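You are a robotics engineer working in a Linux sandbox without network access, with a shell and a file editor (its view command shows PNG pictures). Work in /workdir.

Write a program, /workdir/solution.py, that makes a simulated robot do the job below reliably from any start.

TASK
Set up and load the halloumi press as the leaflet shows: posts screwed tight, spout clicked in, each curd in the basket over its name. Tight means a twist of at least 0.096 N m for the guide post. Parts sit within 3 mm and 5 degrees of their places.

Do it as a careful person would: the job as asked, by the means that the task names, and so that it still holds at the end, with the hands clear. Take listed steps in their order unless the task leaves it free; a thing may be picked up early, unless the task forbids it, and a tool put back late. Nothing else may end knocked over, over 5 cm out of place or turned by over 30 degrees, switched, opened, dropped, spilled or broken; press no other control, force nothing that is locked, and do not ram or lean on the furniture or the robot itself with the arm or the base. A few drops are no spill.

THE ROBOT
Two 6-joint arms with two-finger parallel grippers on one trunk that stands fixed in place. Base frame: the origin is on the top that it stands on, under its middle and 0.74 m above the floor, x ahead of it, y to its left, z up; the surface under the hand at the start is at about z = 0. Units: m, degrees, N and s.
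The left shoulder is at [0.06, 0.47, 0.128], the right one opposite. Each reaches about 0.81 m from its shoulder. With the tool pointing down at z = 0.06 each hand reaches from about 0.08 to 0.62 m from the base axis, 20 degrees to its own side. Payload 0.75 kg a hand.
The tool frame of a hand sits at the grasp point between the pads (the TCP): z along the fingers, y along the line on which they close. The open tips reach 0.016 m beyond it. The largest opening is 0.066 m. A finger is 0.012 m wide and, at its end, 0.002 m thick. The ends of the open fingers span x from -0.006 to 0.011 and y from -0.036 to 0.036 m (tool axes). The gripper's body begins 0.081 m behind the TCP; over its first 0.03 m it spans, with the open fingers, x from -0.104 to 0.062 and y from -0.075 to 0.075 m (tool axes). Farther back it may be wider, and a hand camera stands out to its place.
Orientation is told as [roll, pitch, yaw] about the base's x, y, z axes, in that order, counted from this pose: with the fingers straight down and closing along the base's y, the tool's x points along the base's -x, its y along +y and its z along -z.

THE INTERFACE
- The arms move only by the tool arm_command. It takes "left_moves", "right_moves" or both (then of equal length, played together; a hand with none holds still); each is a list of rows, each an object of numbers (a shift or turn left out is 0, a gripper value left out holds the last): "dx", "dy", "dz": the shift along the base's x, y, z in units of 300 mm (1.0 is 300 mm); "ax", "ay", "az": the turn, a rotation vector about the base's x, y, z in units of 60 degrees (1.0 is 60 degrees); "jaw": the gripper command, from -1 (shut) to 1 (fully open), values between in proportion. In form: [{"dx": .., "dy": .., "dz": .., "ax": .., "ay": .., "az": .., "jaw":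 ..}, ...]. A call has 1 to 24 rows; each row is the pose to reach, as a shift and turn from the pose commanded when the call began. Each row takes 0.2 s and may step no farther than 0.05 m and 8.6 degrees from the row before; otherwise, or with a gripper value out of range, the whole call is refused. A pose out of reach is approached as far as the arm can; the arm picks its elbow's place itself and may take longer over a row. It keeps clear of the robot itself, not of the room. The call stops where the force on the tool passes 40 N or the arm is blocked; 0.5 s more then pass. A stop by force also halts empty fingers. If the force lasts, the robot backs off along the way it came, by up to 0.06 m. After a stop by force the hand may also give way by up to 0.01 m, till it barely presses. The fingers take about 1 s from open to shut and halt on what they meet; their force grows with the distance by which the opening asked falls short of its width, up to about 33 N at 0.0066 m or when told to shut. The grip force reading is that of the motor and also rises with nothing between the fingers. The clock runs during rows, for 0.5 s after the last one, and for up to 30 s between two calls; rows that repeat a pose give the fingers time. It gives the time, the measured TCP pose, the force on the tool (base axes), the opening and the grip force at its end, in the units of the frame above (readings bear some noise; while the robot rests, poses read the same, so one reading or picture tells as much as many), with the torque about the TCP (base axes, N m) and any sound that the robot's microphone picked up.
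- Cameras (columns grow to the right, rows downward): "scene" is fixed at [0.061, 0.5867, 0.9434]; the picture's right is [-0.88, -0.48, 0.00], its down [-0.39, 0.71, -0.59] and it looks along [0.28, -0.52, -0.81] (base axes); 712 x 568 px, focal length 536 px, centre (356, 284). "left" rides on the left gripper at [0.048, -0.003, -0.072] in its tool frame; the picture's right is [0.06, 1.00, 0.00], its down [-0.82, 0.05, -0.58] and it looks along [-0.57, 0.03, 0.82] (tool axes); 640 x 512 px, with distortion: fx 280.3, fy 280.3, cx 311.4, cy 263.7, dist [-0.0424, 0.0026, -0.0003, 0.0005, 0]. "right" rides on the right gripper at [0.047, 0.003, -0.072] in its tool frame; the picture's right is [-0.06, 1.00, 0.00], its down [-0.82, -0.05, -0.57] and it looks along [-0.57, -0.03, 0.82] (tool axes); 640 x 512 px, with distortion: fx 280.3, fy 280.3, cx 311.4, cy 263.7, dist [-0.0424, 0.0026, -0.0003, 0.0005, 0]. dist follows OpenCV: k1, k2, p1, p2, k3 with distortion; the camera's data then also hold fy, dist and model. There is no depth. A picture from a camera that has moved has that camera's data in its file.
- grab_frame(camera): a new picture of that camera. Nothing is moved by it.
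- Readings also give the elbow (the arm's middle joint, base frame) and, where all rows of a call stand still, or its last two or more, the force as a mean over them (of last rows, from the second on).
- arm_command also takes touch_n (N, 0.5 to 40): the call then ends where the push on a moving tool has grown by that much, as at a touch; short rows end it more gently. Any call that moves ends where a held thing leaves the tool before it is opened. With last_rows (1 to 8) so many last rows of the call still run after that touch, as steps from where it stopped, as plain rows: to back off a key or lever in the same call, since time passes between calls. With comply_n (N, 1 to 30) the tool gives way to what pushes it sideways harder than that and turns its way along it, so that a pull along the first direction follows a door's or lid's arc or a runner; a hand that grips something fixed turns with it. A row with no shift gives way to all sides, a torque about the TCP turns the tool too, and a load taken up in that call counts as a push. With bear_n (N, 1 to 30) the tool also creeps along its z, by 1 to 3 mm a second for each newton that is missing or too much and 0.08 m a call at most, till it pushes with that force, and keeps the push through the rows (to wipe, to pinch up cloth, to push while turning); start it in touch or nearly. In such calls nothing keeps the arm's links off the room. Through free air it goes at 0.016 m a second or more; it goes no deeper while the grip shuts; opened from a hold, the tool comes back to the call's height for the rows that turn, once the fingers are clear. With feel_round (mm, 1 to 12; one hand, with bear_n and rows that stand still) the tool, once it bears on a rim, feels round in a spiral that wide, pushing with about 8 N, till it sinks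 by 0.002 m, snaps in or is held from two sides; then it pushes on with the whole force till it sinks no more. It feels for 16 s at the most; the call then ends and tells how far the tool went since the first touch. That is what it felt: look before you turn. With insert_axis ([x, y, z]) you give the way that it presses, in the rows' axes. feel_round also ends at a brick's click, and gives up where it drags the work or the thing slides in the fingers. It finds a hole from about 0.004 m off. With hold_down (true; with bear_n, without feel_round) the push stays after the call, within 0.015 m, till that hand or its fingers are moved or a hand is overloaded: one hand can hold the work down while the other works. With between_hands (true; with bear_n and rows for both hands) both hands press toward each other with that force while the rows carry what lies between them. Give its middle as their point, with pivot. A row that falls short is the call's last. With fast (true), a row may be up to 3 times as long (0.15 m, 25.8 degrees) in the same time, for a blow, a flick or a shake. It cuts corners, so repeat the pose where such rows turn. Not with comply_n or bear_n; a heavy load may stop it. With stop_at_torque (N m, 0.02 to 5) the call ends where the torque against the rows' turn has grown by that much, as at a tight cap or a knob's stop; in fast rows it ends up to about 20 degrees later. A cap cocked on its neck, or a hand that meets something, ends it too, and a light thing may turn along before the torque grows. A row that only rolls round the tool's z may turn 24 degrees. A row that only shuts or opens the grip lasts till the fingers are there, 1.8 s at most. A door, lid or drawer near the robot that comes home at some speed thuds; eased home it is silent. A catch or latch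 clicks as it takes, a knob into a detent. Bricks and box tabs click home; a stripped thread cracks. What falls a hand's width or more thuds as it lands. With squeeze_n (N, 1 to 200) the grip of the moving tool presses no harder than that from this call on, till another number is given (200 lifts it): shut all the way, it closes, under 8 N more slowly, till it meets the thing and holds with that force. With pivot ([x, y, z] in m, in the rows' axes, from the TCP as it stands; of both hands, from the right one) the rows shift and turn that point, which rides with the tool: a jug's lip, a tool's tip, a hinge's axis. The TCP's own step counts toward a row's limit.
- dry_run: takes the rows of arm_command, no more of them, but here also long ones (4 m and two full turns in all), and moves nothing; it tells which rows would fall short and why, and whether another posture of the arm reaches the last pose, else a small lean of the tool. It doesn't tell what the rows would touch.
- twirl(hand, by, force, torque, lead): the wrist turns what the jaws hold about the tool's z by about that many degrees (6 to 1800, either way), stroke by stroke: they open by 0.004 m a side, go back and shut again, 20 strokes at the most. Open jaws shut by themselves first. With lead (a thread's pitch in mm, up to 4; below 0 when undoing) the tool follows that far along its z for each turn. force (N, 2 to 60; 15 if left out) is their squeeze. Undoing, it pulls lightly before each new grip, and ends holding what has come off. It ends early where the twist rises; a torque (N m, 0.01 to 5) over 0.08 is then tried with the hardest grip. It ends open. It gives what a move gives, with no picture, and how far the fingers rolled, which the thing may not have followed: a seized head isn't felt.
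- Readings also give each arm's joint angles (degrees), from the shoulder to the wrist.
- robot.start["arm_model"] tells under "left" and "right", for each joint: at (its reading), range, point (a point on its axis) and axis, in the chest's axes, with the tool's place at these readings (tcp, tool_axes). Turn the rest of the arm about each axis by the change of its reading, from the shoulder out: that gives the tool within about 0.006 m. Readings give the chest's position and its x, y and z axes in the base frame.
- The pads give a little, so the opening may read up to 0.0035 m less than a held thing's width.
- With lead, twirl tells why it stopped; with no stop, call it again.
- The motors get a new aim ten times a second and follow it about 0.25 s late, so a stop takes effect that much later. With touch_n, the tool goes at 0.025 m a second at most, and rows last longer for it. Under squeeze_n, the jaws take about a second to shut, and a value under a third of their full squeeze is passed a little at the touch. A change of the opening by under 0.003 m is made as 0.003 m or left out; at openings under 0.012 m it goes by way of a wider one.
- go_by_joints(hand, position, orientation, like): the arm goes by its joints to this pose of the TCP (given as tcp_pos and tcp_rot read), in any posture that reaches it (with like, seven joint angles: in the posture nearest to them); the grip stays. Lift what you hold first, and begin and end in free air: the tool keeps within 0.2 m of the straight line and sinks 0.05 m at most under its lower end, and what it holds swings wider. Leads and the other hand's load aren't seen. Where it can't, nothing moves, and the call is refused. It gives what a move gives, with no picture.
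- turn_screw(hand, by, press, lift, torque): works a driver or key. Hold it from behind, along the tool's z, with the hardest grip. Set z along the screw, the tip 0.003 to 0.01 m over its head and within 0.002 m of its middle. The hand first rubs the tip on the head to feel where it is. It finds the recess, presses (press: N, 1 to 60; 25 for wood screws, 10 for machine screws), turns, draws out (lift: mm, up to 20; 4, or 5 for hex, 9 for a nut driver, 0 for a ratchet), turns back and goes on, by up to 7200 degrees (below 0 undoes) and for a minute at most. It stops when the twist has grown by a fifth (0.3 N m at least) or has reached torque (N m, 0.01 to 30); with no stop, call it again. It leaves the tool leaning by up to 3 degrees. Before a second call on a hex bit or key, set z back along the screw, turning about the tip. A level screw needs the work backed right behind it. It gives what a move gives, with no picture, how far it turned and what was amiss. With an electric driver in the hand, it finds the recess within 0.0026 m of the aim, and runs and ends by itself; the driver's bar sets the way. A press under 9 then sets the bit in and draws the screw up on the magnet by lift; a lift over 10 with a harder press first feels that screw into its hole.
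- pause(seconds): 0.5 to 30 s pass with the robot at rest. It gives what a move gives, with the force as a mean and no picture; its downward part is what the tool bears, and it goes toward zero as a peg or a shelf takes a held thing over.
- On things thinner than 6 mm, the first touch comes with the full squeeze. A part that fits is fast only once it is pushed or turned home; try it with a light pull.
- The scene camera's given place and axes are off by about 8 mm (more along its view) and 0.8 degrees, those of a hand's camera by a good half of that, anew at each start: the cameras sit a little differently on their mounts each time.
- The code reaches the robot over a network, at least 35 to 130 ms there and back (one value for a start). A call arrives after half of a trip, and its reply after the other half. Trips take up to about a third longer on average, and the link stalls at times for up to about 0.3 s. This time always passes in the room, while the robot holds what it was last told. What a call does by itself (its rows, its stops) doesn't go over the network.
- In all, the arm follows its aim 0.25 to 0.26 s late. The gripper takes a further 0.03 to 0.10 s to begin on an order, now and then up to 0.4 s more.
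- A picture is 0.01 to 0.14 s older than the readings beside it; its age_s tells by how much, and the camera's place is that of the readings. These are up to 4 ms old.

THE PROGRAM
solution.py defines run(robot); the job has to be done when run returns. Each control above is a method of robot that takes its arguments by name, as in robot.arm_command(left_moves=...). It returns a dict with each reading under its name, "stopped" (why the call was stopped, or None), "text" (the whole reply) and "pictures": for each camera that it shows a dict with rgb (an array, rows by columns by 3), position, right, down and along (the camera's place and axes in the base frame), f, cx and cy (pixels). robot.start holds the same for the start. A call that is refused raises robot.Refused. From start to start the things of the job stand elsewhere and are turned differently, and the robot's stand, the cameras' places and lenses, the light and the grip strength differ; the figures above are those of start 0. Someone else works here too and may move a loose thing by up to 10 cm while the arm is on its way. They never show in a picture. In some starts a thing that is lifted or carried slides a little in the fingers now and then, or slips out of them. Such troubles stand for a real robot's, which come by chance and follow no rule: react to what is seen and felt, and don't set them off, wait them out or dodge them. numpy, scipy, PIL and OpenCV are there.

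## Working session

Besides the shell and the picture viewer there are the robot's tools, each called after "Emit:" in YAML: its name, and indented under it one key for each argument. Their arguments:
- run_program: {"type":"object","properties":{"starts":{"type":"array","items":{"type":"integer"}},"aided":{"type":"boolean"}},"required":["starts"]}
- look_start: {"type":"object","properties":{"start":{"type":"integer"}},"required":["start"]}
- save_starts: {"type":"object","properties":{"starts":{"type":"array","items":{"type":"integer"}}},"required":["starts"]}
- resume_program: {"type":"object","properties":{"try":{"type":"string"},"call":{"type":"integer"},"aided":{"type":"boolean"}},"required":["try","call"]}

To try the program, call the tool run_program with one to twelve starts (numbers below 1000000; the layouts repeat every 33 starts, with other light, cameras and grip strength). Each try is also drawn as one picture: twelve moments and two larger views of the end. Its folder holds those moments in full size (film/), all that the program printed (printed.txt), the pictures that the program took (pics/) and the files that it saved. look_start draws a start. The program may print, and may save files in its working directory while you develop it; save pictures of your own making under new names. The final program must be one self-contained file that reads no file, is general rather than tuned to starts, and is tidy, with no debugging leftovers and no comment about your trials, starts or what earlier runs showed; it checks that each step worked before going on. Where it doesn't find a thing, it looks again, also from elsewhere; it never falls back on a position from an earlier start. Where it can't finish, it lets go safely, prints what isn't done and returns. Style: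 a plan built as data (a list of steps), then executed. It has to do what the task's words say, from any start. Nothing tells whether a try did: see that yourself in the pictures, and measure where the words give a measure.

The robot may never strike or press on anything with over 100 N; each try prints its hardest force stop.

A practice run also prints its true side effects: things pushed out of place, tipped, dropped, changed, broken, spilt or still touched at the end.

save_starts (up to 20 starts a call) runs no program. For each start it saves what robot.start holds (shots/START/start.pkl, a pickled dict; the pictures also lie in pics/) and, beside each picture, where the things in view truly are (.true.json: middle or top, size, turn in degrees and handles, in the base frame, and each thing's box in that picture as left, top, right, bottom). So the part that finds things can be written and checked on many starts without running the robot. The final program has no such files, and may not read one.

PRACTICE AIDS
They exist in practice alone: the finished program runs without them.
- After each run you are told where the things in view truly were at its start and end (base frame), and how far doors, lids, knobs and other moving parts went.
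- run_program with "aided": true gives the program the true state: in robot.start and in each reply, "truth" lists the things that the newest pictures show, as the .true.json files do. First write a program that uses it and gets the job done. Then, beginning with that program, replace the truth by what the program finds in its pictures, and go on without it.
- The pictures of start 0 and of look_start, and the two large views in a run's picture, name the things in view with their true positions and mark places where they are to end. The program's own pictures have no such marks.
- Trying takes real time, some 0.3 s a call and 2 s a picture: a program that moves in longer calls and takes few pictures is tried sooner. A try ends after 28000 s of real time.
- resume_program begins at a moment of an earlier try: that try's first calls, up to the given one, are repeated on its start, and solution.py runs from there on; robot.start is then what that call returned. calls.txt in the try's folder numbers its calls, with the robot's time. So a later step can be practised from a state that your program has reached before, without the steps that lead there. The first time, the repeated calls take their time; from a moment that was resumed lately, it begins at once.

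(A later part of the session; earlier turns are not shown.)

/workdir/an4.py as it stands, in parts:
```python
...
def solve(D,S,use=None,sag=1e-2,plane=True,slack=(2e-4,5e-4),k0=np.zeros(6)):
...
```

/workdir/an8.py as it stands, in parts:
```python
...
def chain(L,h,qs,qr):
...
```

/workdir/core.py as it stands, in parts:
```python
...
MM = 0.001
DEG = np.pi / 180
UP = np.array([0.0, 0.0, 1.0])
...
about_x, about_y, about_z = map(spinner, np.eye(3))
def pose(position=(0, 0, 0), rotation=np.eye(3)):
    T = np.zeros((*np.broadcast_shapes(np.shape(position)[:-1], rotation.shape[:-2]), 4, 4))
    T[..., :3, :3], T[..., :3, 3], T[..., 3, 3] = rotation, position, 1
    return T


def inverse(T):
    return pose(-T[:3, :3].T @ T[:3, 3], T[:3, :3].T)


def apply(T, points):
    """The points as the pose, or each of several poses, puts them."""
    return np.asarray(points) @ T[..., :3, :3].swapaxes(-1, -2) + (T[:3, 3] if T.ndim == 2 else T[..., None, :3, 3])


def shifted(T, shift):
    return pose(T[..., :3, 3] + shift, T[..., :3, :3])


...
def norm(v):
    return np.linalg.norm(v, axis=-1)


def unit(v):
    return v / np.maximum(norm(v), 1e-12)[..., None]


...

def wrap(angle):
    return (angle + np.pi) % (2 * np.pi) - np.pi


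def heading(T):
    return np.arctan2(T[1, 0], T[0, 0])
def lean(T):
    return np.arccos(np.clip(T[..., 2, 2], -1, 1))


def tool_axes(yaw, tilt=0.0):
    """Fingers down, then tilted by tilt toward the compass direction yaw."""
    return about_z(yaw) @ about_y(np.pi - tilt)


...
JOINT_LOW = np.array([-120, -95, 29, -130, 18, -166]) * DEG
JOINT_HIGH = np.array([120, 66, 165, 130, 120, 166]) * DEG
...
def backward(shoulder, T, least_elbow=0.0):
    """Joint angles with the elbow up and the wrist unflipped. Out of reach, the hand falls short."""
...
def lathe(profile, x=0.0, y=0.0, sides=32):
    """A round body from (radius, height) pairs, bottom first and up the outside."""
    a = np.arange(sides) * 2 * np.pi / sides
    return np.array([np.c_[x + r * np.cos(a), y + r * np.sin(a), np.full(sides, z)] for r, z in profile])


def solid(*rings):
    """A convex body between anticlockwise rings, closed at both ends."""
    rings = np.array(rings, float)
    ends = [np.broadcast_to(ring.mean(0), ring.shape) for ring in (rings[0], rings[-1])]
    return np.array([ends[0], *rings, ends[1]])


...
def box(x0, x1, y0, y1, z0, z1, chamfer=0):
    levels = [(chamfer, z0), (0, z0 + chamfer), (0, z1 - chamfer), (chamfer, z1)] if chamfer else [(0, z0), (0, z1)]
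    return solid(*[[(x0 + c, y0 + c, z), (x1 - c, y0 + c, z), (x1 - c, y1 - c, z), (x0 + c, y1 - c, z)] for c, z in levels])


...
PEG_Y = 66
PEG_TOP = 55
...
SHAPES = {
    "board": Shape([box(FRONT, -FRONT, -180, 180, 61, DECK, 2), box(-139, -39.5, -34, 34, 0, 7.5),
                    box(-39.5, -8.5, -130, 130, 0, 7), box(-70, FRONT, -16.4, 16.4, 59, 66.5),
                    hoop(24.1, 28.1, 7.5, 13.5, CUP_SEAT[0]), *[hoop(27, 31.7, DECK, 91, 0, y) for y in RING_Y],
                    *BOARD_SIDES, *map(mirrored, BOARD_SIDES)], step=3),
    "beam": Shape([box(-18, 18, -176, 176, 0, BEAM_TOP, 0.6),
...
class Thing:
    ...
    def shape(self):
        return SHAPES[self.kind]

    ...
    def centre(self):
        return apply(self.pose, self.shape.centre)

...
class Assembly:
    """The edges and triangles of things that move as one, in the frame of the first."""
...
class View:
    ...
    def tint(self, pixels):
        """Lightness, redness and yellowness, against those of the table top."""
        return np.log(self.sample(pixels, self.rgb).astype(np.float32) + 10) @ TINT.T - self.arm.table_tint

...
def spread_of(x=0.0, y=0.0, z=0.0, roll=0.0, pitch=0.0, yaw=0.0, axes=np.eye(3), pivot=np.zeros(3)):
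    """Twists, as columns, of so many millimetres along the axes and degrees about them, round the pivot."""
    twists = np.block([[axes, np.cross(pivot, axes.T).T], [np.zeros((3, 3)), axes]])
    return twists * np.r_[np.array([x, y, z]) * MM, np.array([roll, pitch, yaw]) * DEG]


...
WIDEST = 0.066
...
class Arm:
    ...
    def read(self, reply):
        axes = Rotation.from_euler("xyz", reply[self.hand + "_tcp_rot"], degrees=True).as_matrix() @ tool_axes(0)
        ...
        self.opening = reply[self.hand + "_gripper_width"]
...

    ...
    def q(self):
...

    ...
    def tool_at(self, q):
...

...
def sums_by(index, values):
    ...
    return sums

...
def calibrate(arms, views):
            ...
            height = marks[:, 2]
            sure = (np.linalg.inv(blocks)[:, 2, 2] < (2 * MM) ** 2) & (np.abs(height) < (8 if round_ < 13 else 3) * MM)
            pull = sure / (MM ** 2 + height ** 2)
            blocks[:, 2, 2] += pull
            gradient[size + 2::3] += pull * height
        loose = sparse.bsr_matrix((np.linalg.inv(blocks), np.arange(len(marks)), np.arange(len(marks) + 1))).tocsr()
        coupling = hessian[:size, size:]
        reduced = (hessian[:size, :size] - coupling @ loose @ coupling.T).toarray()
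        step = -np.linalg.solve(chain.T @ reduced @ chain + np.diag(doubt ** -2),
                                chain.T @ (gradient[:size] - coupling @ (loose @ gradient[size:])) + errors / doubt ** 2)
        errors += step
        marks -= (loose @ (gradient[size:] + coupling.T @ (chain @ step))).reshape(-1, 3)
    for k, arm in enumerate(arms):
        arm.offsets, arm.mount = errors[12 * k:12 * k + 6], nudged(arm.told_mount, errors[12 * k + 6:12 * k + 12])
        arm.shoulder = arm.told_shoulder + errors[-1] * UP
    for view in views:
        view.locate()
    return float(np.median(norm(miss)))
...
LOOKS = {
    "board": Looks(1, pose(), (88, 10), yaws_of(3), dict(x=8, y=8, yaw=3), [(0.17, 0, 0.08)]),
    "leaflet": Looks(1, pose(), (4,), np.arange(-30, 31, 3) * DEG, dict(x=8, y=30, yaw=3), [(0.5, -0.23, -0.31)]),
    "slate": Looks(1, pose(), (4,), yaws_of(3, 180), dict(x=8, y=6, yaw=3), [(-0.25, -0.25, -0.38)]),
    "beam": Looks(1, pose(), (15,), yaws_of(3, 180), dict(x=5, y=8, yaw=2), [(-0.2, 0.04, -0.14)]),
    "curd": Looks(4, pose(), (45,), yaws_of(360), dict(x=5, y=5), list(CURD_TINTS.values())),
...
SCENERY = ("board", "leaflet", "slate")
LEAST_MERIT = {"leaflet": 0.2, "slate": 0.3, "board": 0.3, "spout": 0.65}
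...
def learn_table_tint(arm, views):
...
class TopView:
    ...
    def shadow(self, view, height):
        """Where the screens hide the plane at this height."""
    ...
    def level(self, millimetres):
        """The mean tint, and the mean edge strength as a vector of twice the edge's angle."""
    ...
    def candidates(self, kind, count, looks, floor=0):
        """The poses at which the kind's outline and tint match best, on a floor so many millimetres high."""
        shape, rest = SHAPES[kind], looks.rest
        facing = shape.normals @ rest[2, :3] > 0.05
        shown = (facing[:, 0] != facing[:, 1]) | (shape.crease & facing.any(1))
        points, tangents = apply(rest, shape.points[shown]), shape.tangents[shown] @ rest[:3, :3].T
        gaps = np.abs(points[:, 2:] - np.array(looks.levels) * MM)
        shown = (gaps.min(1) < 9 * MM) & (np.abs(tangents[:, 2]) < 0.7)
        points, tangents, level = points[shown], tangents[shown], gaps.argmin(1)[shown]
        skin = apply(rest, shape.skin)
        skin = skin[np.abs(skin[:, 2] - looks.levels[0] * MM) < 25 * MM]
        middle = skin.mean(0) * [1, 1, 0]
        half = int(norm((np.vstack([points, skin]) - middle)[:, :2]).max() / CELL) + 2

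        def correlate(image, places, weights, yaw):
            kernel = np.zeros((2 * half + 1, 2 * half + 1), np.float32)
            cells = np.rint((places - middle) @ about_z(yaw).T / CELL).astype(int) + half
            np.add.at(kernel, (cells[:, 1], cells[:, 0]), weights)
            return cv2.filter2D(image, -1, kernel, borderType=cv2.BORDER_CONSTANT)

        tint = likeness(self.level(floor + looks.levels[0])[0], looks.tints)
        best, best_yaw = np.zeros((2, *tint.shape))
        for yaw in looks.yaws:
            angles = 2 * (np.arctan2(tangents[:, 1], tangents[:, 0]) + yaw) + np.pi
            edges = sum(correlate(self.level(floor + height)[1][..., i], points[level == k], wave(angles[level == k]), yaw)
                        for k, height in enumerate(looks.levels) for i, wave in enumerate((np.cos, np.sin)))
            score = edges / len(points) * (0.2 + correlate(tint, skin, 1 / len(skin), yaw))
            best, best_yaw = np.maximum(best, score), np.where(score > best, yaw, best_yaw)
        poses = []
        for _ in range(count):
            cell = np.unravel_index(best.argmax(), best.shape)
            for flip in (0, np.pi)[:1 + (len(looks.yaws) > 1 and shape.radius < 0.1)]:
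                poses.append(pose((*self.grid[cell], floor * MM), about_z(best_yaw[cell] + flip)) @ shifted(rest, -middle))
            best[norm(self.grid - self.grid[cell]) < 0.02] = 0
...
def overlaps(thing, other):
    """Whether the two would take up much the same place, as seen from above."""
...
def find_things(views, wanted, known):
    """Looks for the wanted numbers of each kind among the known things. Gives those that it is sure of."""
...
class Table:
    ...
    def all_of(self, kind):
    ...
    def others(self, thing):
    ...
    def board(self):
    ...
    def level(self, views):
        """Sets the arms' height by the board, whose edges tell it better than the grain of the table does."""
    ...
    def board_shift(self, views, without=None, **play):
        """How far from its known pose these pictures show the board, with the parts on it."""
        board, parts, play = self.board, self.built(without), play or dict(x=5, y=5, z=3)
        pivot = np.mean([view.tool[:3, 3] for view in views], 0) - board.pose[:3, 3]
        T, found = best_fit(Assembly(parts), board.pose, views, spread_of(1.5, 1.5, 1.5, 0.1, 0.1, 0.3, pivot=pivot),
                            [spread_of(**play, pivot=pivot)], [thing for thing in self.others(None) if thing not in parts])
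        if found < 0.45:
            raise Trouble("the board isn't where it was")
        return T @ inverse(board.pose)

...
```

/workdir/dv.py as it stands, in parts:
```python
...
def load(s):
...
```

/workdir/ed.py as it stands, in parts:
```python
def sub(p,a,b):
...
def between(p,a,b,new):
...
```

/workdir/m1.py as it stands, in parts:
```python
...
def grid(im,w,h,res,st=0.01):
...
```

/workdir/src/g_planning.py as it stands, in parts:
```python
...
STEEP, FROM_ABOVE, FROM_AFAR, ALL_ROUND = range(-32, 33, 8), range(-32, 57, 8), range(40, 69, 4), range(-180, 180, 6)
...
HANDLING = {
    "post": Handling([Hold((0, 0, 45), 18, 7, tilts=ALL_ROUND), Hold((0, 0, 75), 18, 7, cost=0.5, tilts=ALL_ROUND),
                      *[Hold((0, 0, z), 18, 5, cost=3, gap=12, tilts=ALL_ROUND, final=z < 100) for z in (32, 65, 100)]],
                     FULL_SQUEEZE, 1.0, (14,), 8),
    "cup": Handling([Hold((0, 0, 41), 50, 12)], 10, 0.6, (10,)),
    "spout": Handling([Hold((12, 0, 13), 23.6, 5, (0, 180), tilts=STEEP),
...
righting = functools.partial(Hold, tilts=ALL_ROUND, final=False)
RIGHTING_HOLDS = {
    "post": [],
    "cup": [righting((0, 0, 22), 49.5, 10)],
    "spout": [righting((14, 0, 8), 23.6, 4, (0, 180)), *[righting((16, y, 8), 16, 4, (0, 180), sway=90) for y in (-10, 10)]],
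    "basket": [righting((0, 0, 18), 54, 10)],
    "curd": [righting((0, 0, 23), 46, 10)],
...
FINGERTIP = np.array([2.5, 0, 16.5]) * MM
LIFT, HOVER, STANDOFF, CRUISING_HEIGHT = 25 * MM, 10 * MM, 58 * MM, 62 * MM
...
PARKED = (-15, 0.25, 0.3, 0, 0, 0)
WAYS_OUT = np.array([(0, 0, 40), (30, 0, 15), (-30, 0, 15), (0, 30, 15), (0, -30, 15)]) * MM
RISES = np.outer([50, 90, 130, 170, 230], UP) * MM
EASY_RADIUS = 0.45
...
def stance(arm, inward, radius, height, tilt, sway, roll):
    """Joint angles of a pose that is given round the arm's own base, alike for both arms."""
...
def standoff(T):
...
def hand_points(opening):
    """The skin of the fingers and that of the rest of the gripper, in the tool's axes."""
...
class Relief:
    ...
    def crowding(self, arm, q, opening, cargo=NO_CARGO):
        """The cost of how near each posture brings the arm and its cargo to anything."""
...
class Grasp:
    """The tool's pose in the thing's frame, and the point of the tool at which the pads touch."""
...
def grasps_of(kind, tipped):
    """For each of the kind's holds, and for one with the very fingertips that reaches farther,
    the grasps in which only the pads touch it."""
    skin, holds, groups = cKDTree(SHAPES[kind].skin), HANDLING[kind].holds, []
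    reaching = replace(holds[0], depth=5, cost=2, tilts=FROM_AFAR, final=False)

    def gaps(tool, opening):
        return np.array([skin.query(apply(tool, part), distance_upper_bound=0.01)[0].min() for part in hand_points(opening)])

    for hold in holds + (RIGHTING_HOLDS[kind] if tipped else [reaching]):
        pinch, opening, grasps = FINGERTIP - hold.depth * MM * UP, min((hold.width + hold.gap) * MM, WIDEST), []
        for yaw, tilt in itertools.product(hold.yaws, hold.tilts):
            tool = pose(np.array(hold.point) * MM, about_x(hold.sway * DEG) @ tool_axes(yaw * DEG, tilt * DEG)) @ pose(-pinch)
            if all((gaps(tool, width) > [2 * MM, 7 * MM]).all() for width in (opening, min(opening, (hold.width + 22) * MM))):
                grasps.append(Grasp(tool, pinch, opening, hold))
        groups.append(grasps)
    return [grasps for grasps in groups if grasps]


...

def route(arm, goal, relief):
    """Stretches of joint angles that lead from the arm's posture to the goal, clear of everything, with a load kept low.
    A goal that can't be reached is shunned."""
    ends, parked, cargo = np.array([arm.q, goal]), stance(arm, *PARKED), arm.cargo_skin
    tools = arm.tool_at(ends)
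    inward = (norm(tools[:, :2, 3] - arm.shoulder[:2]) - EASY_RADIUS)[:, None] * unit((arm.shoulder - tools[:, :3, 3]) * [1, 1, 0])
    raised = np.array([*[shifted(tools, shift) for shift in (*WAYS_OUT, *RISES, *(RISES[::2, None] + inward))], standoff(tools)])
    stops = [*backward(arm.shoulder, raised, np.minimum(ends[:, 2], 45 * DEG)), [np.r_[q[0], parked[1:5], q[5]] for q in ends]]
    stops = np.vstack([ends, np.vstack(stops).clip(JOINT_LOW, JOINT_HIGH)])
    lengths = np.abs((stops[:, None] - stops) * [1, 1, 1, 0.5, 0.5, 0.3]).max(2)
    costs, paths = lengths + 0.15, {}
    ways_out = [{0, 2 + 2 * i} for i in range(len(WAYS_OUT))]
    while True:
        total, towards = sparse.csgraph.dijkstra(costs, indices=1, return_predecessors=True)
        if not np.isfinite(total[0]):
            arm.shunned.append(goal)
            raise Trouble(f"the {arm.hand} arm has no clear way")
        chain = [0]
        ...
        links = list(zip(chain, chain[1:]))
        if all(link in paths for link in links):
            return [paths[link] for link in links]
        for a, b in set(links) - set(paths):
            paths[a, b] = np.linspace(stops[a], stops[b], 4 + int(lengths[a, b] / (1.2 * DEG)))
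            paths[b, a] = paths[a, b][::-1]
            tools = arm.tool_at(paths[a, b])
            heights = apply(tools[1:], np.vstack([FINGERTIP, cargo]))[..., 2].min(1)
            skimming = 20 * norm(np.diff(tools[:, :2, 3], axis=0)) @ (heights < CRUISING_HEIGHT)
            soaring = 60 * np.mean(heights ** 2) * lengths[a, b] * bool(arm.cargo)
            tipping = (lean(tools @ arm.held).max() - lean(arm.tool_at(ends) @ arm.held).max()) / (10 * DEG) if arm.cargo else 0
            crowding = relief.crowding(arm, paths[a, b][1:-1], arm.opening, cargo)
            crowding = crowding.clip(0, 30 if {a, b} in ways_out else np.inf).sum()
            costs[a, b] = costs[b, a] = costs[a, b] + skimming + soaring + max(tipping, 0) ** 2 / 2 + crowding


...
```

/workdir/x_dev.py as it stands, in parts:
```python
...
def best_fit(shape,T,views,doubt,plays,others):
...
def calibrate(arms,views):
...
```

View /workdir/runs/035_start83/film.png

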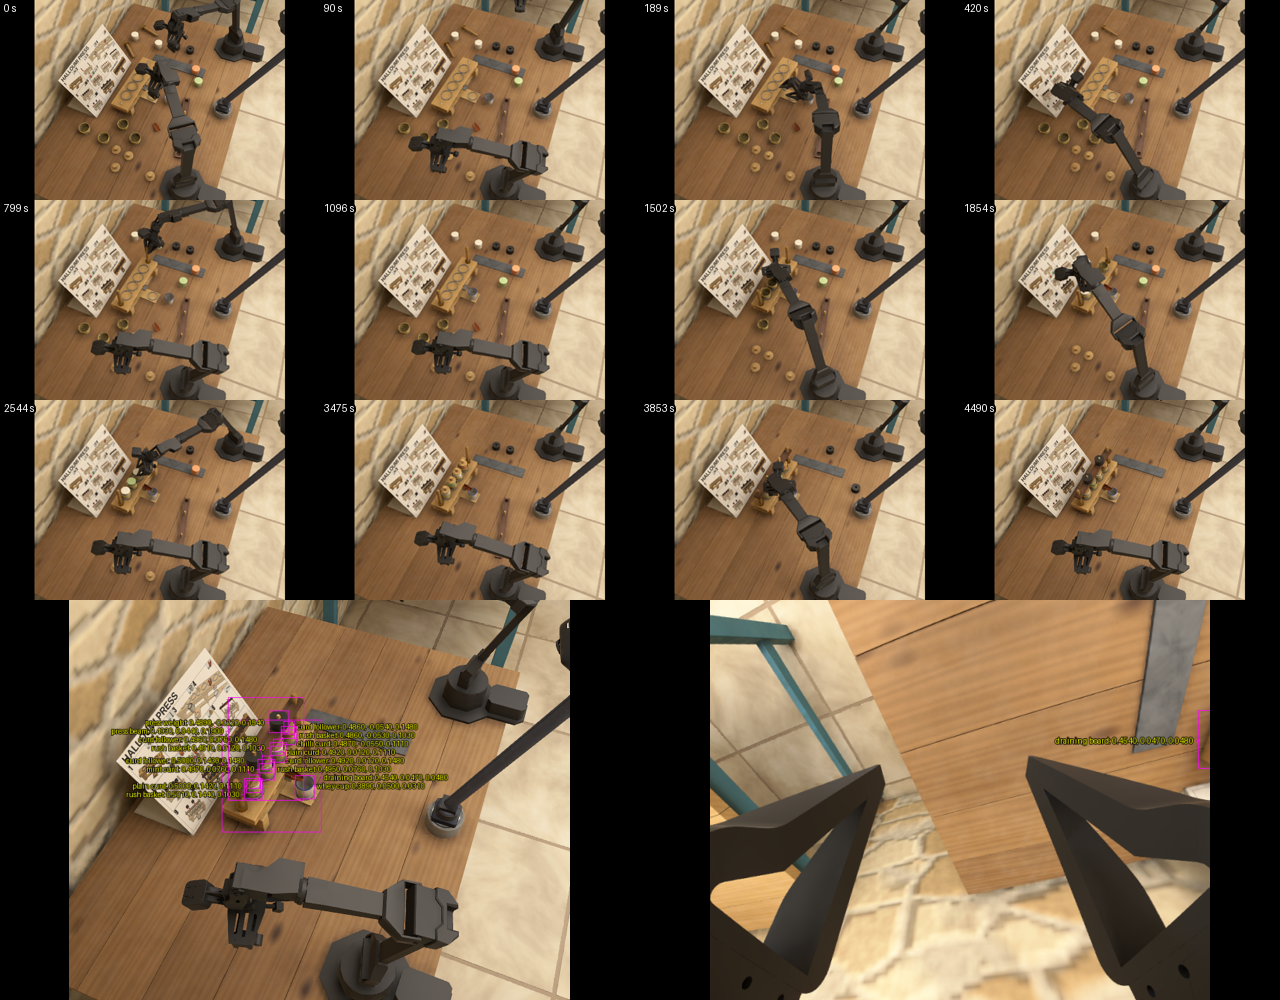

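```bash
cd /workdir && awk 'length>120 {print substr(FILENAME,5,1) FNR": "$0}' src/*.py; python3 - <<'EOF'
import ast,collections
s=open('/workdir/core.py').read(); t=ast.parse(s)
use=collections.Counter()
for n in ast.walk(t):
    if isinstance(n,ast.Name) and isinstance(n.ctx,ast.Load): use[n.id]+=1
    if isinstance(n,ast.Attribute) and isinstance(n.ctx,ast.Load): use[n.attr]+=1
    if isinstance(n,ast.keyword): use[n.arg]+=0
d=set()
for n in ast.walk(t):
    if isinstance(n,(ast.FunctionDef,ast.ClassDef)): d.add(n.name)
    if isinstance(n,ast.Name) and isinstance(n.ctx,ast.Store): d.add(n.id)
    if isinstance(n,ast.Attribute) and isinstance(n.ctx,ast.Store): d.add(n.attr)
    if isinstance(n,ast.alias): d.add(n.asname or n.name)
print('unused',[x for x in d if not use[x]])
for f in ast.walk(t):
    if isinstance(f,ast.FunctionDef):
        L={n.id for n in ast.walk(f) if isinstance(n,ast.Name) and isinstance(n.ctx,ast.Load)}
        S={n.id for n in ast.walk(f) if isinstance(n,ast.Name) and isinstance(n.ctx,ast.Store)}|{a.arg for a in f.args.args}
        if S-L-{'_','self'}: print(f.name,S-L-{'_','self'})
EOF
```

```text
b23:     return solid(*[[(x0 + c, y0 + c, z), (x1 - c, y0 + c, z), (x1 - c, y1 - c, z), (x0 + c, y1 - c, z)] for c, z in levels])
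b105:                    *[lathe([(6, BEAM_TOP), (6, 50), (3.7, PEG_TOP), (0, PEG_TOP)], 0, y, 16) for y in (-PEG_Y, PEG_Y)]]),
b107:     "cup": Shape([lathe([(0, 0), (22.8, 0), (26.2, 46), (23, 46), (20.7, 5), (20, 3.6), (18.6, 3), (0, 3)])], rough=0.3),
b111:     "curd": Shape([lathe([(0, 0), (18, 0), (19.4, 0.4), (20.4, 1.4), (20.9, 2.8), (24.3, 41.5), (24, 42.8), (23.1, 43.7),
b124:                   lathe([(58, 0), (58, 45), (40, 45), (40, 110), (30, 110), (30, 700), (0, 700)], -18)], step=5, grain=5)
b131: GRIPPER_BODY = Shape([box(-22, 22, -76, 76, -100, -76), box(-108, -30, -25, 25, -130, -81), box(26, 64, -9, 9, -93, -70),
e23:         agree = cv2.findEssentialMat(first[0][kept], second[0][nearest[kept]], np.eye(3), cv2.USAC_MAGSAC, 0.999, 0.003)[1]
e55:     return np.linalg.solve(sums_by(track, across) + 1e-9 * np.eye(3), sums_by(track, across @ cameras[:, :3, 3:]))[..., 0]
e91:         jacobian = sparse.csr_matrix((slopes.ravel(), np.repeat(columns, 2, 0).ravel(), np.arange(2 * len(rays) + 1) * 9))
e104:                                 chain.T @ (gradient[:size] - coupling @ (loose @ gradient[size:])) + errors / doubt ** 2)
f96:                 weight = (shown & ~self.shadow(view, millimetres * MM)) * (rays[..., 2] / (rays ** 2).sum(2) ** 1.5) ** 2
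f98:                 dx, dy = [cv2.Sobel(colour, -1, *axis, scale=0.125) / (colour[..., :1] + 30) for axis in ((1, 0), (0, 1))]
f130:             edges = sum(correlate(self.level(floor + height)[1][..., i], points[level == k], wave(angles[level == k]), yaw)
f138:                 poses.append(pose((*self.grid[cell], floor * MM), about_z(best_yaw[cell] + flip)) @ shifted(rest, -middle))
f190:     return max([np.mean((np.abs(apply(inverse(slate.pose), underside)) < slate.shape.skin.max(0) + 2 * MM)[:, :2].all(1))
f207:     if "slate" in (thing.kind, other.kind) or norm(thing.centre - other.centre) > thing.shape.radius + other.shape.radius:
f225:         if merit > LEAST_MERIT.get(thing.kind, 0.45) and not taken and not any(overlaps(thing, other) for other in known + found):
f243:     or the board within the reach round the middle. It counts for less if few pictures show it, or of another flavour."""
g51:                        *[Hold((12, 0, 13), 23.6, 5, (0, 180), 3, 11, sway, final=False) for sway in (0, -10, 10, -20, 20)]],
g65:     "spout": [righting((14, 0, 8), 23.6, 4, (0, 180)), *[righting((16, y, 8), 16, 4, (0, 180), sway=90) for y in (-10, 10)]],
g175:         return np.array([skin.query(apply(tool, part), distance_upper_bound=0.01)[0].min() for part in hand_points(opening)])
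g180:             tool = pose(np.array(hold.point) * MM, about_x(hold.sway * DEG) @ tool_axes(yaw * DEG, tilt * DEG)) @ pose(-pinch)
g181:             if all((gaps(tool, width) > [2 * MM, 7 * MM]).all() for width in (opening, min(opening, (hold.width + 22) * MM))):
g188:     """For each of these grasps of a thing at T: its cost, and the turn about the thing's own axis that it is best made with."""
g196:         cost[(np.ptp(q, axis=0).max(1) > 60 * DEG) | (cost > 15) | (Thing(kind, T).tipped and hold.tilts != ALL_ROUND)] = np.inf
g285:     """Stretches of joint angles that lead from the arm's posture to the goal, clear of everything, with a load kept low.
g289:     inward = (norm(tools[:, :2, 3] - arm.shoulder[:2]) - EASY_RADIUS)[:, None] * unit((arm.shoulder - tools[:, :3, 3]) * [1, 1, 0])
g290:     raised = np.array([*[shifted(tools, shift) for shift in (*WAYS_OUT, *RISES, *(RISES[::2, None] + inward))], standoff(tools)])
g291:     stops = [*backward(arm.shoulder, raised, np.minimum(ends[:, 2], 45 * DEG)), [np.r_[q[0], parked[1:5], q[5]] for q in ends]]
g314:             tipping = (lean(tools @ arm.held).max() - lean(arm.tool_at(ends) @ arm.held).max()) / (10 * DEG) if arm.cargo else 0
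g324:         yaw, tilt, roll, down, aside, reach = rng.uniform([-180, 0, -180, 2, -25, 0.8], [180, 70, 180, 20, 25, 1.4], (4000, 6)).T
h195:                             [spread_of(**play, pivot=pivot)], [thing for thing in self.others(None) if thing not in parts])
h296:         """Lowers the tool in small, well centred steps till it is so far above the seat, or is held up. Gives its height."""
h454:         """Turns the post on its stud, stroke by stroke, till it keeps resisting with more than the twist that is asked."""
h526:         loose = [thing for thing in self.all_of(step.kind) if thing not in self.parts.values() and thing.flavour == flavour]
unused ['_', 'run', 'wrap', '__str__']
```

```bash
cd /workdir && cat > e37.py <<'EOF'
from ed import *
sub('a','''def wrap(angle):
    return (angle + np.pi) % (2 * np.pi) - np.pi


''','')
sub('b','''    return solid(*[[(x0 + c, y0 + c, z), (x1 - c, y0 + c, z), (x1 - c, y1 - c, z), (x0 + c, y1 - c, z)] for c, z in levels])''',
'''    return solid(*[[(x0 + c, y0 + c, z), (x1 - c, y0 + c, z), (x1 - c, y1 - c, z), (x0 + c, y1 - c, z)]
                   for c, z in levels])''')
sub('b','''(0, PEG_TOP)], 0, y, 16) for y in (-PEG_Y, PEG_Y)]]),''','''(0, PEG_TOP)], 0, y, 16)
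                     for y in (-PEG_Y, PEG_Y)]]),''')
sub('b','''(18.6, 3), (0, 3)])], rough=0.3),''','''(18.6, 3), (0, 3)])],
                 rough=0.3),''')
sub('b','''(24, 42.8), (23.1, 43.7),
                          (21.8,''','''(24, 42.8),
                          (23.1, 43.7), (21.8,''')
sub('b','''(0, 700)], -18)], step=5, grain=5)''','''(0, 700)], -18)],
                 step=5, grain=5)''')
sub('b','''-130, -81), box(26, 64, -9, 9, -93, -70),
                      lathe([(0, -220), (48, -220), (48, -135), (32, -104)], sides=12)], step=8, grain=12)''','''-130, -81),
                      box(26, 64, -9, 9, -93, -70), lathe([(0, -220), (48, -220), (48, -135), (32, -104)], sides=12)],
                     step=8, grain=12)''')
sub('e','''        agree = cv2.findEssentialMat(first[0][kept], second[0][nearest[kept]], np.eye(3),''','''        rays = first[0][kept], second[0][nearest[kept]]
        agree = cv2.findEssentialMat(*rays, np.eye(3),''')
sub('e','''    return np.linalg.solve(sums_by(track, across) + 1e-9 * np.eye(3), sums_by(track, across @ cameras[:, :3, 3:]))[..., 0]''',
'''    pulls = sums_by(track, across @ cameras[:, :3, 3:])
    return np.linalg.solve(sums_by(track, across) + 1e-9 * np.eye(3), pulls)[..., 0]''')
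sub('e','''        jacobian = sparse.csr_matrix((slopes.ravel(), np.repeat(columns, 2, 0).ravel(), np.arange(2 * len(rays) + 1) * 9))''',
'''        row_starts = np.arange(2 * len(rays) + 1) * 9
        jacobian = sparse.csr_matrix((slopes.ravel(), np.repeat(columns, 2, 0).ravel(), row_starts))''')
sub('e','''        step = -np.linalg.solve(chain.T @ reduced @ chain + np.diag(doubt ** -2),
                                chain.T @ (gradient[:size] - coupling @ (loose @ gradient[size:])) + errors / doubt ** 2)''',
'''        slope = chain.T @ (gradient[:size] - coupling @ (loose @ gradient[size:])) + errors / doubt ** 2
        step = -np.linalg.solve(chain.T @ reduced @ chain + np.diag(doubt ** -2), slope)''')
sub('f','''                weight = (shown & ~self.shadow(view, millimetres * MM)) * (rays''','''                shown &= ~self.shadow(view, millimetres * MM)
                weight = shown * (rays''')
sub('f','''(colour[..., :1] + 30) for axis in ((1, 0), (0, 1))]''','''(colour[..., :1] + 30)
                          for axis in ((1, 0), (0, 1))]''')
sub('f','''            edges = sum(correlate(self.level(floor + height)[1][..., i], points[level == k], wave(angles[level == k]), yaw)
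''','''            edges = sum(correlate(self.level(floor + height)[1][..., i], points[tier == k], wave(angles[tier == k]), yaw)
'''.replace("self.level(floor + height)[1][..., i]","maps[k][..., i]"))
sub('f','''for k, height in enumerate(looks.levels) for i, wave''','''for k in range(len(maps)) for i, wave''')
sub('f','points, tangents, level = points[shown]','points, tangents, tier = points[shown]')
sub('f','''        best, best_yaw = np.zeros((2, *tint.shape))
''','''        maps = [self.level(floor + height)[1] for height in looks.levels]
        best, best_yaw = np.zeros((2, *tint.shape))
''')
sub('f','''                poses.append(pose((*self.grid[cell], floor * MM), about_z(best_yaw[cell] + flip)) @ shifted(rest, -middle))''',
'''                spot = pose((*self.grid[cell], floor * MM), about_z(best_yaw[cell] + flip))
                poses.append(spot @ shifted(rest, -middle))''')
sub('f','''    return max([np.mean((np.abs(apply(inverse(slate.pose), underside)) < slate.shape.skin.max(0) + 2 * MM)[:, :2].all(1))
''','''    half = SHAPES["slate"].skin.max(0) + 2 * MM
    return max([np.mean((np.abs(apply(inverse(slate.pose), underside)) < half)[:, :2].all(1))
''')
sub('f','''    if "slate" in (thing.kind, other.kind) or norm(thing.centre - other.centre) > thing.shape.radius + other.shape.radius:
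''','''    apart = norm(thing.centre - other.centre) > thing.shape.radius + other.shape.radius
    if apart or "slate" in (thing.kind, other.kind):
''')
sub('f','''        if merit > LEAST_MERIT.get(thing.kind, 0.45) and not taken and not any(overlaps(thing, other) for other in known + found):
''','''        likely = merit > LEAST_MERIT.get(thing.kind, 0.45)
        if likely and not taken and not any(overlaps(thing, other) for other in known + found):
''')
sub('f','''It counts for less if few pictures show it, or of another flavour."""''','''It counts for less if few pictures show it,
    or if they show another flavour."""''')
sub('g','''3, 11, sway, final=False) for sway in (0, -10, 10, -20, 20)]],''','''3, 11, sway, final=False)
                         for sway in (0, -10, 10, -20, 20)]],''')
sub('g','''4, (0, 180)), *[righting((16, y, 8)''','''4, (0, 180)),
              *[righting((16, y, 8)''')
between('g','    def gaps(tool, opening):','        groups.append(grasps)','''    def clear(tool, opening):
        gaps = [skin.query(apply(tool, part), distance_upper_bound=0.01)[0].min() for part in hand_points(opening)]
        return gaps[0] > 2 * MM and gaps[1] > 7 * MM

    for hold in holds + (RIGHTING_HOLDS[kind] if tipped else [reaching]):
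        pinch, opening, grasps = FINGERTIP - hold.depth * MM * UP, min((hold.width + hold.gap) * MM, WIDEST), []
        for yaw, tilt in itertools.product(hold.yaws, hold.tilts):
            axes = about_x(hold.sway * DEG) @ tool_axes(yaw * DEG, tilt * DEG)
            tool = pose(np.array(hold.point) * MM, axes) @ pose(-pinch)
            if clear(tool, opening) and clear(tool, min(opening, (hold.width + 22) * MM)):
                grasps.append(Grasp(tool, pinch, opening, hold))
''')
sub('g','its cost, and the turn about the thing\'s own axis that it is best made with."""','its cost, and the best turn for it about the thing\'s own axis."""')
sub('g','''        cost[(np.ptp(q, axis=0).max(1) > 60 * DEG) | (cost > 15) | (Thing(kind, T).tipped and hold.tilts != ALL_ROUND)] = np.inf
''','''        unsuited = Thing(kind, T).tipped and hold.tilts != ALL_ROUND
        cost[(np.ptp(q, axis=0).max(1) > 60 * DEG) | (cost > 15) | unsuited] = np.inf
''')
between('g','def route(arm, goal, relief):','    lengths = np.abs','''def waypoints(arm, ends):
    """The two end postures, and others that a route between them may pass: beside and over them, or drawn in."""
    tools, parked = arm.tool_at(ends), stance(arm, *PARKED)
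    outward = (tools[:, :3, 3] - arm.shoulder) * [1, 1, 0]
    drawn_in = RISES[::2, None] + EASY_RADIUS * unit(outward) - outward
    raised = np.array([*[shifted(tools, shift) for shift in (*WAYS_OUT, *RISES, *drawn_in)], standoff(tools)])
    stops = [*backward(arm.shoulder, raised, np.minimum(ends[:, 2], 45 * DEG)),
             [np.r_[q[0], parked[1:5], q[5]] for q in ends]]
    return np.vstack([ends, np.vstack(stops).clip(JOINT_LOW, JOINT_HIGH)])


def route(arm, goal, relief):
    """Stretches of joint angles that lead from the arm's posture to the goal, clear of everything,
    with a load kept low and level. A goal that can't be reached is shunned."""
    stops, cargo = waypoints(arm, np.array([arm.q, goal])), arm.cargo_skin
''')
between('g','            soaring = ','            crowding = relief','''            toll = 20 * norm(np.diff(tools[:, :2, 3], axis=0)) @ (heights < CRUISING_HEIGHT)
            if arm.cargo:
                tipping = lean(tools @ arm.held).max() - lean(arm.tool_at(stops[:2]) @ arm.held).max()
                toll += 60 * np.mean(heights ** 2) * lengths[a, b] + (max(tipping, 0) / (14 * DEG)) ** 2
''')
sub('g','''            skimming = 20 * norm(np.diff(tools[:, :2, 3], axis=0)) @ (heights < CRUISING_HEIGHT)
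''','')
sub('g','''            crowding = crowding.clip(0, 30 if {a, b} in ways_out else np.inf).sum()
            costs[a, b] = costs[b, a] = costs[a, b] + skimming + soaring + max(tipping, 0) ** 2 / 2 + crowding
''','''            toll += crowding.clip(0, 30 if {a, b} in ways_out else np.inf).sum()
            costs[a, b] = costs[b, a] = costs[a, b] + toll
''')
sub('g','''        yaw, tilt, roll, down, aside, reach = rng.uniform([-180, 0, -180, 2, -25, 0.8], [180, 70, 180, 20, 25, 1.4], (4000, 6)).T
''','''        draws = rng.uniform([-180, 0, -180, 2, -25, 0.8], [180, 70, 180, 20, 25, 1.4], (4000, 6))
        yaw, tilt, roll, down, aside, reach = draws.T
''')
sub('h','''        T, found = best_fit(Assembly(parts), board.pose, views, spread_of(1.5, 1.5, 1.5, 0.1, 0.1, 0.3, pivot=pivot),
                            [spread_of(**play, pivot=pivot)], [thing for thing in self.others(None) if thing not in parts])
''','''        loose = [thing for thing in self.others(None) if thing not in parts]
        T, found = best_fit(Assembly(parts), board.pose, views, spread_of(1.5, 1.5, 1.5, 0.1, 0.1, 0.3, pivot=pivot),
                            [spread_of(**play, pivot=pivot)], loose)
''')
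sub('h','or is held up. Gives its height."""','or is held up.\n        Gives its height."""')
sub('h','till it keeps resisting with more than the twist that is asked."""','till it keeps resisting with more than the twist asked for."""')
sub('h','''        loose = [thing for thing in self.all_of(step.kind) if thing not in self.parts.values() and thing.flavour == flavour]
''','''        loose = [thing for thing in self.all_of(step.kind)
                 if thing not in self.parts.values() and thing.flavour == flavour]
''')
EOF
grep -n 'wrap(' x_*.py src/*.py | head -3; python3 e37.py && python3 build.py x_dev.py x_e2.py && awk 'length>120 {print substr(FILENAME,5,1) FNR": "$0}' src/*.py; sed -n '/^def waypoints/,/^def viewpoints/p' src/g_planning.py; cat > t_same.py <<'EOF'
from dv import *
import dv
A,V=load(83)
arms=list(A.values())
for a in arms: a.offsets=np.zeros(6); a.mount=a.told_mount
print('%.3f'%calibrate(arms,V),arms[0].offsets/DEG)
for arm in arms: learn_table_tint(arm,[v for v in V if v.arm is arm])
T=find_things(V,dict.fromkeys(SCENERY,1),[]); T+=find_things(V,{k:LOOKS[k].count for k in HANDLING},T)
print(len(T),[(t.kind[:3],t.flavour,np.round(t.centre[:2],3).tolist()) for t in T])
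EOF
(timeout 400 python3 t_kin.py 8 0 > /tmp/k1.txt 2>&1 & timeout 400 python3 t_same.py > /tmp/k2.txt 2>&1; wait; cat /tmp/k1.txt /tmp/k2.txt)
```

```text
src/a_base.py:95:def wrap(angle):
def waypoints(arm, ends):
    """The two end postures, and others that a route between them may pass: beside and over them, or drawn in."""
    tools, parked = arm.tool_at(ends), stance(arm, *PARKED)
    outward = (tools[:, :3, 3] - arm.shoulder) * [1, 1, 0]
    drawn_in = RISES[::2, None] + EASY_RADIUS * unit(outward) - outward
    raised = np.array([*[shifted(tools, shift) for shift in (*WAYS_OUT, *RISES, *drawn_in)], standoff(tools)])
    stops = [*backward(arm.shoulder, raised, np.minimum(ends[:, 2], 45 * DEG)),
             [np.r_[q[0], parked[1:5], q[5]] for q in ends]]
    return np.vstack([ends, np.vstack(stops).clip(JOINT_LOW, JOINT_HIGH)])


def route(arm, goal, relief):
    """Stretches of joint angles that lead from the arm's posture to the goal, clear of everything,
    with a load kept low and level. A goal that can't be reached is shunned."""
    stops, cargo = waypoints(arm, np.array([arm.q, goal])), arm.cargo_skin
    lengths = np.abs((stops[:, None] - stops) * [1, 1, 1, 0.5, 0.5, 0.3]).max(2)
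    costs, paths = lengths + 0.15, {}
    ways_out = [{0, 2 + 2 * i} for i in range(len(WAYS_OUT))]
    while True:
        total, towards = sparse.csgraph.dijkstra(costs, indices=1, return_predecessors=True)
        if not np.isfinite(total[0]):
            arm.shunned.append(goal)
            raise Trouble(f"the {arm.hand} arm has no clear way")
        chain = [0]
        while chain[-1] != 1:
            chain.append(towards[chain[-1]])
        links = list(zip(chain, chain[1:]))
        if all(link in paths for link in links):
            return [paths[link] for link in links]
        for a, b in set(links) - set(paths):
            paths[a, b] = np.linspace(stops[a], stops[b], 4 + int(lengths[a, b] / (1.2 * DEG)))
            paths[b, a] = paths[a, b][::-1]
            tools = arm.tool_at(paths[a, b])
            heights = apply(tools[1:], np.vstack([FINGERTIP, cargo]))[..., 2].min(1)
            toll = 20 * norm(np.diff(tools[:, :2, 3], axis=0)) @ (heights < CRUISING_HEIGHT)
            if arm.cargo:
                tipping = lean(tools @ arm.held).max() - lean(arm.tool_at(stops[:2]) @ arm.held).max()
                toll += 60 * np.mean(heights ** 2) * lengths[a, b] + (max(tipping, 0) / (14 * DEG)) ** 2
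            crowding = relief.crowding(arm, paths[a, b][1:-1], arm.opening, cargo)
            toll += crowding.clip(0, 30 if {a, b} in ways_out else np.inf).sum()
            costs[a, b] = costs[b, a] = costs[a, b] + toll


def viewpoints(arms, points, relief, count, distance, facing=UP):
8 82s [738] rows 877 z 0.212 post:R23/72(9){c0.1>7.1}screwL0/240 post:R38/38(15)>[0.10 -0.24]>R28/66(8)screwR30/120 spou:L16/16(9) curd:R48/48(9){LEAN 16} curd:R40/40(7){LEAN 20} curd:R32/32(7){LEAN 20} curd:R32/32(8){LEAN 21} foll:L32/32(5){LEAN 13} foll:L48/48(10){LEAN 22} beam:L32/32(9) weig:R56/56(9){LEAN 23}
0 54s [753] rows 930 z 0.223 post:R39/54(7){c0.1>8.0}screwL0/240 post:R28/66(8){c0.2>5.2}screwR0/240 spou:R24/24(7) bask:L40/40(7){LEAN 27} curd:R32/32(7){LEAN 17} curd:R24/24(6){LEAN 24} beam:R16/16(8) weig:R40/40(6){LEAN 14}
0.178 [-2.65  0.57 -0.56  6.25 -3.79  1.65]
22 [('sla', '', [0.333, -0.218]), ('boa', '', [0.461, 0.044]), ('lea', '', [0.701, 0.075]), ('cur', 'plain', [0.674, -0.337]), ('cur', 'plain', [0.504, -0.322]), ('pos', '', [0.605, -0.425]), ('cup', '', [0.3, 0.044]), ('fol', '', [0.415, 0.502]), ('fol', '', [0.378, 0.423]), ('cur', 'mint', [0.181, -0.124]), ('wei', '', [0.396, -0.354]), ('wei', '', [0.304, -0.355]), ('bas', '', [0.381, 0.331]), ('pos', '', [0.662, -0.223]), ('bas', '', [0.473, 0.282]), ('bea', '', [0.176, 0.171]), ('spo', '', [0.308, 0.223]), ('cur', 'chilli', [0.22, -0.199]), ('fol', '', [0.238, 0.481]), ('bas', '', [0.532, 0.389]), ('bas', '', [0.654, 0.374]), ('fol', '', [0.451, 0.417])]
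```

```bash
cd /workdir && wc -l src/*.py && cat build.py
```

```text
   145 src/a_base.py
   139 src/b_shapes.py
   249 src/c_sight.py
   199 src/d_arm.py
   117 src/e_calibration.py
   265 src/f_finding.py
   354 src/g_planning.py
   635 src/h_workshop.py
  2103 total
import glob,sys
src=''.join(open(f).read() for f in sorted(glob.glob('/workdir/src/*.py'))).rstrip()+'\n'
open('/workdir/core.py','w').write(src)
if len(sys.argv)>1:
    extra=''.join('\n\n'+open(f).read() for f in sys.argv[1:] if f!='final')
    open('/workdir/solution.py','w').write(src+extra)
```

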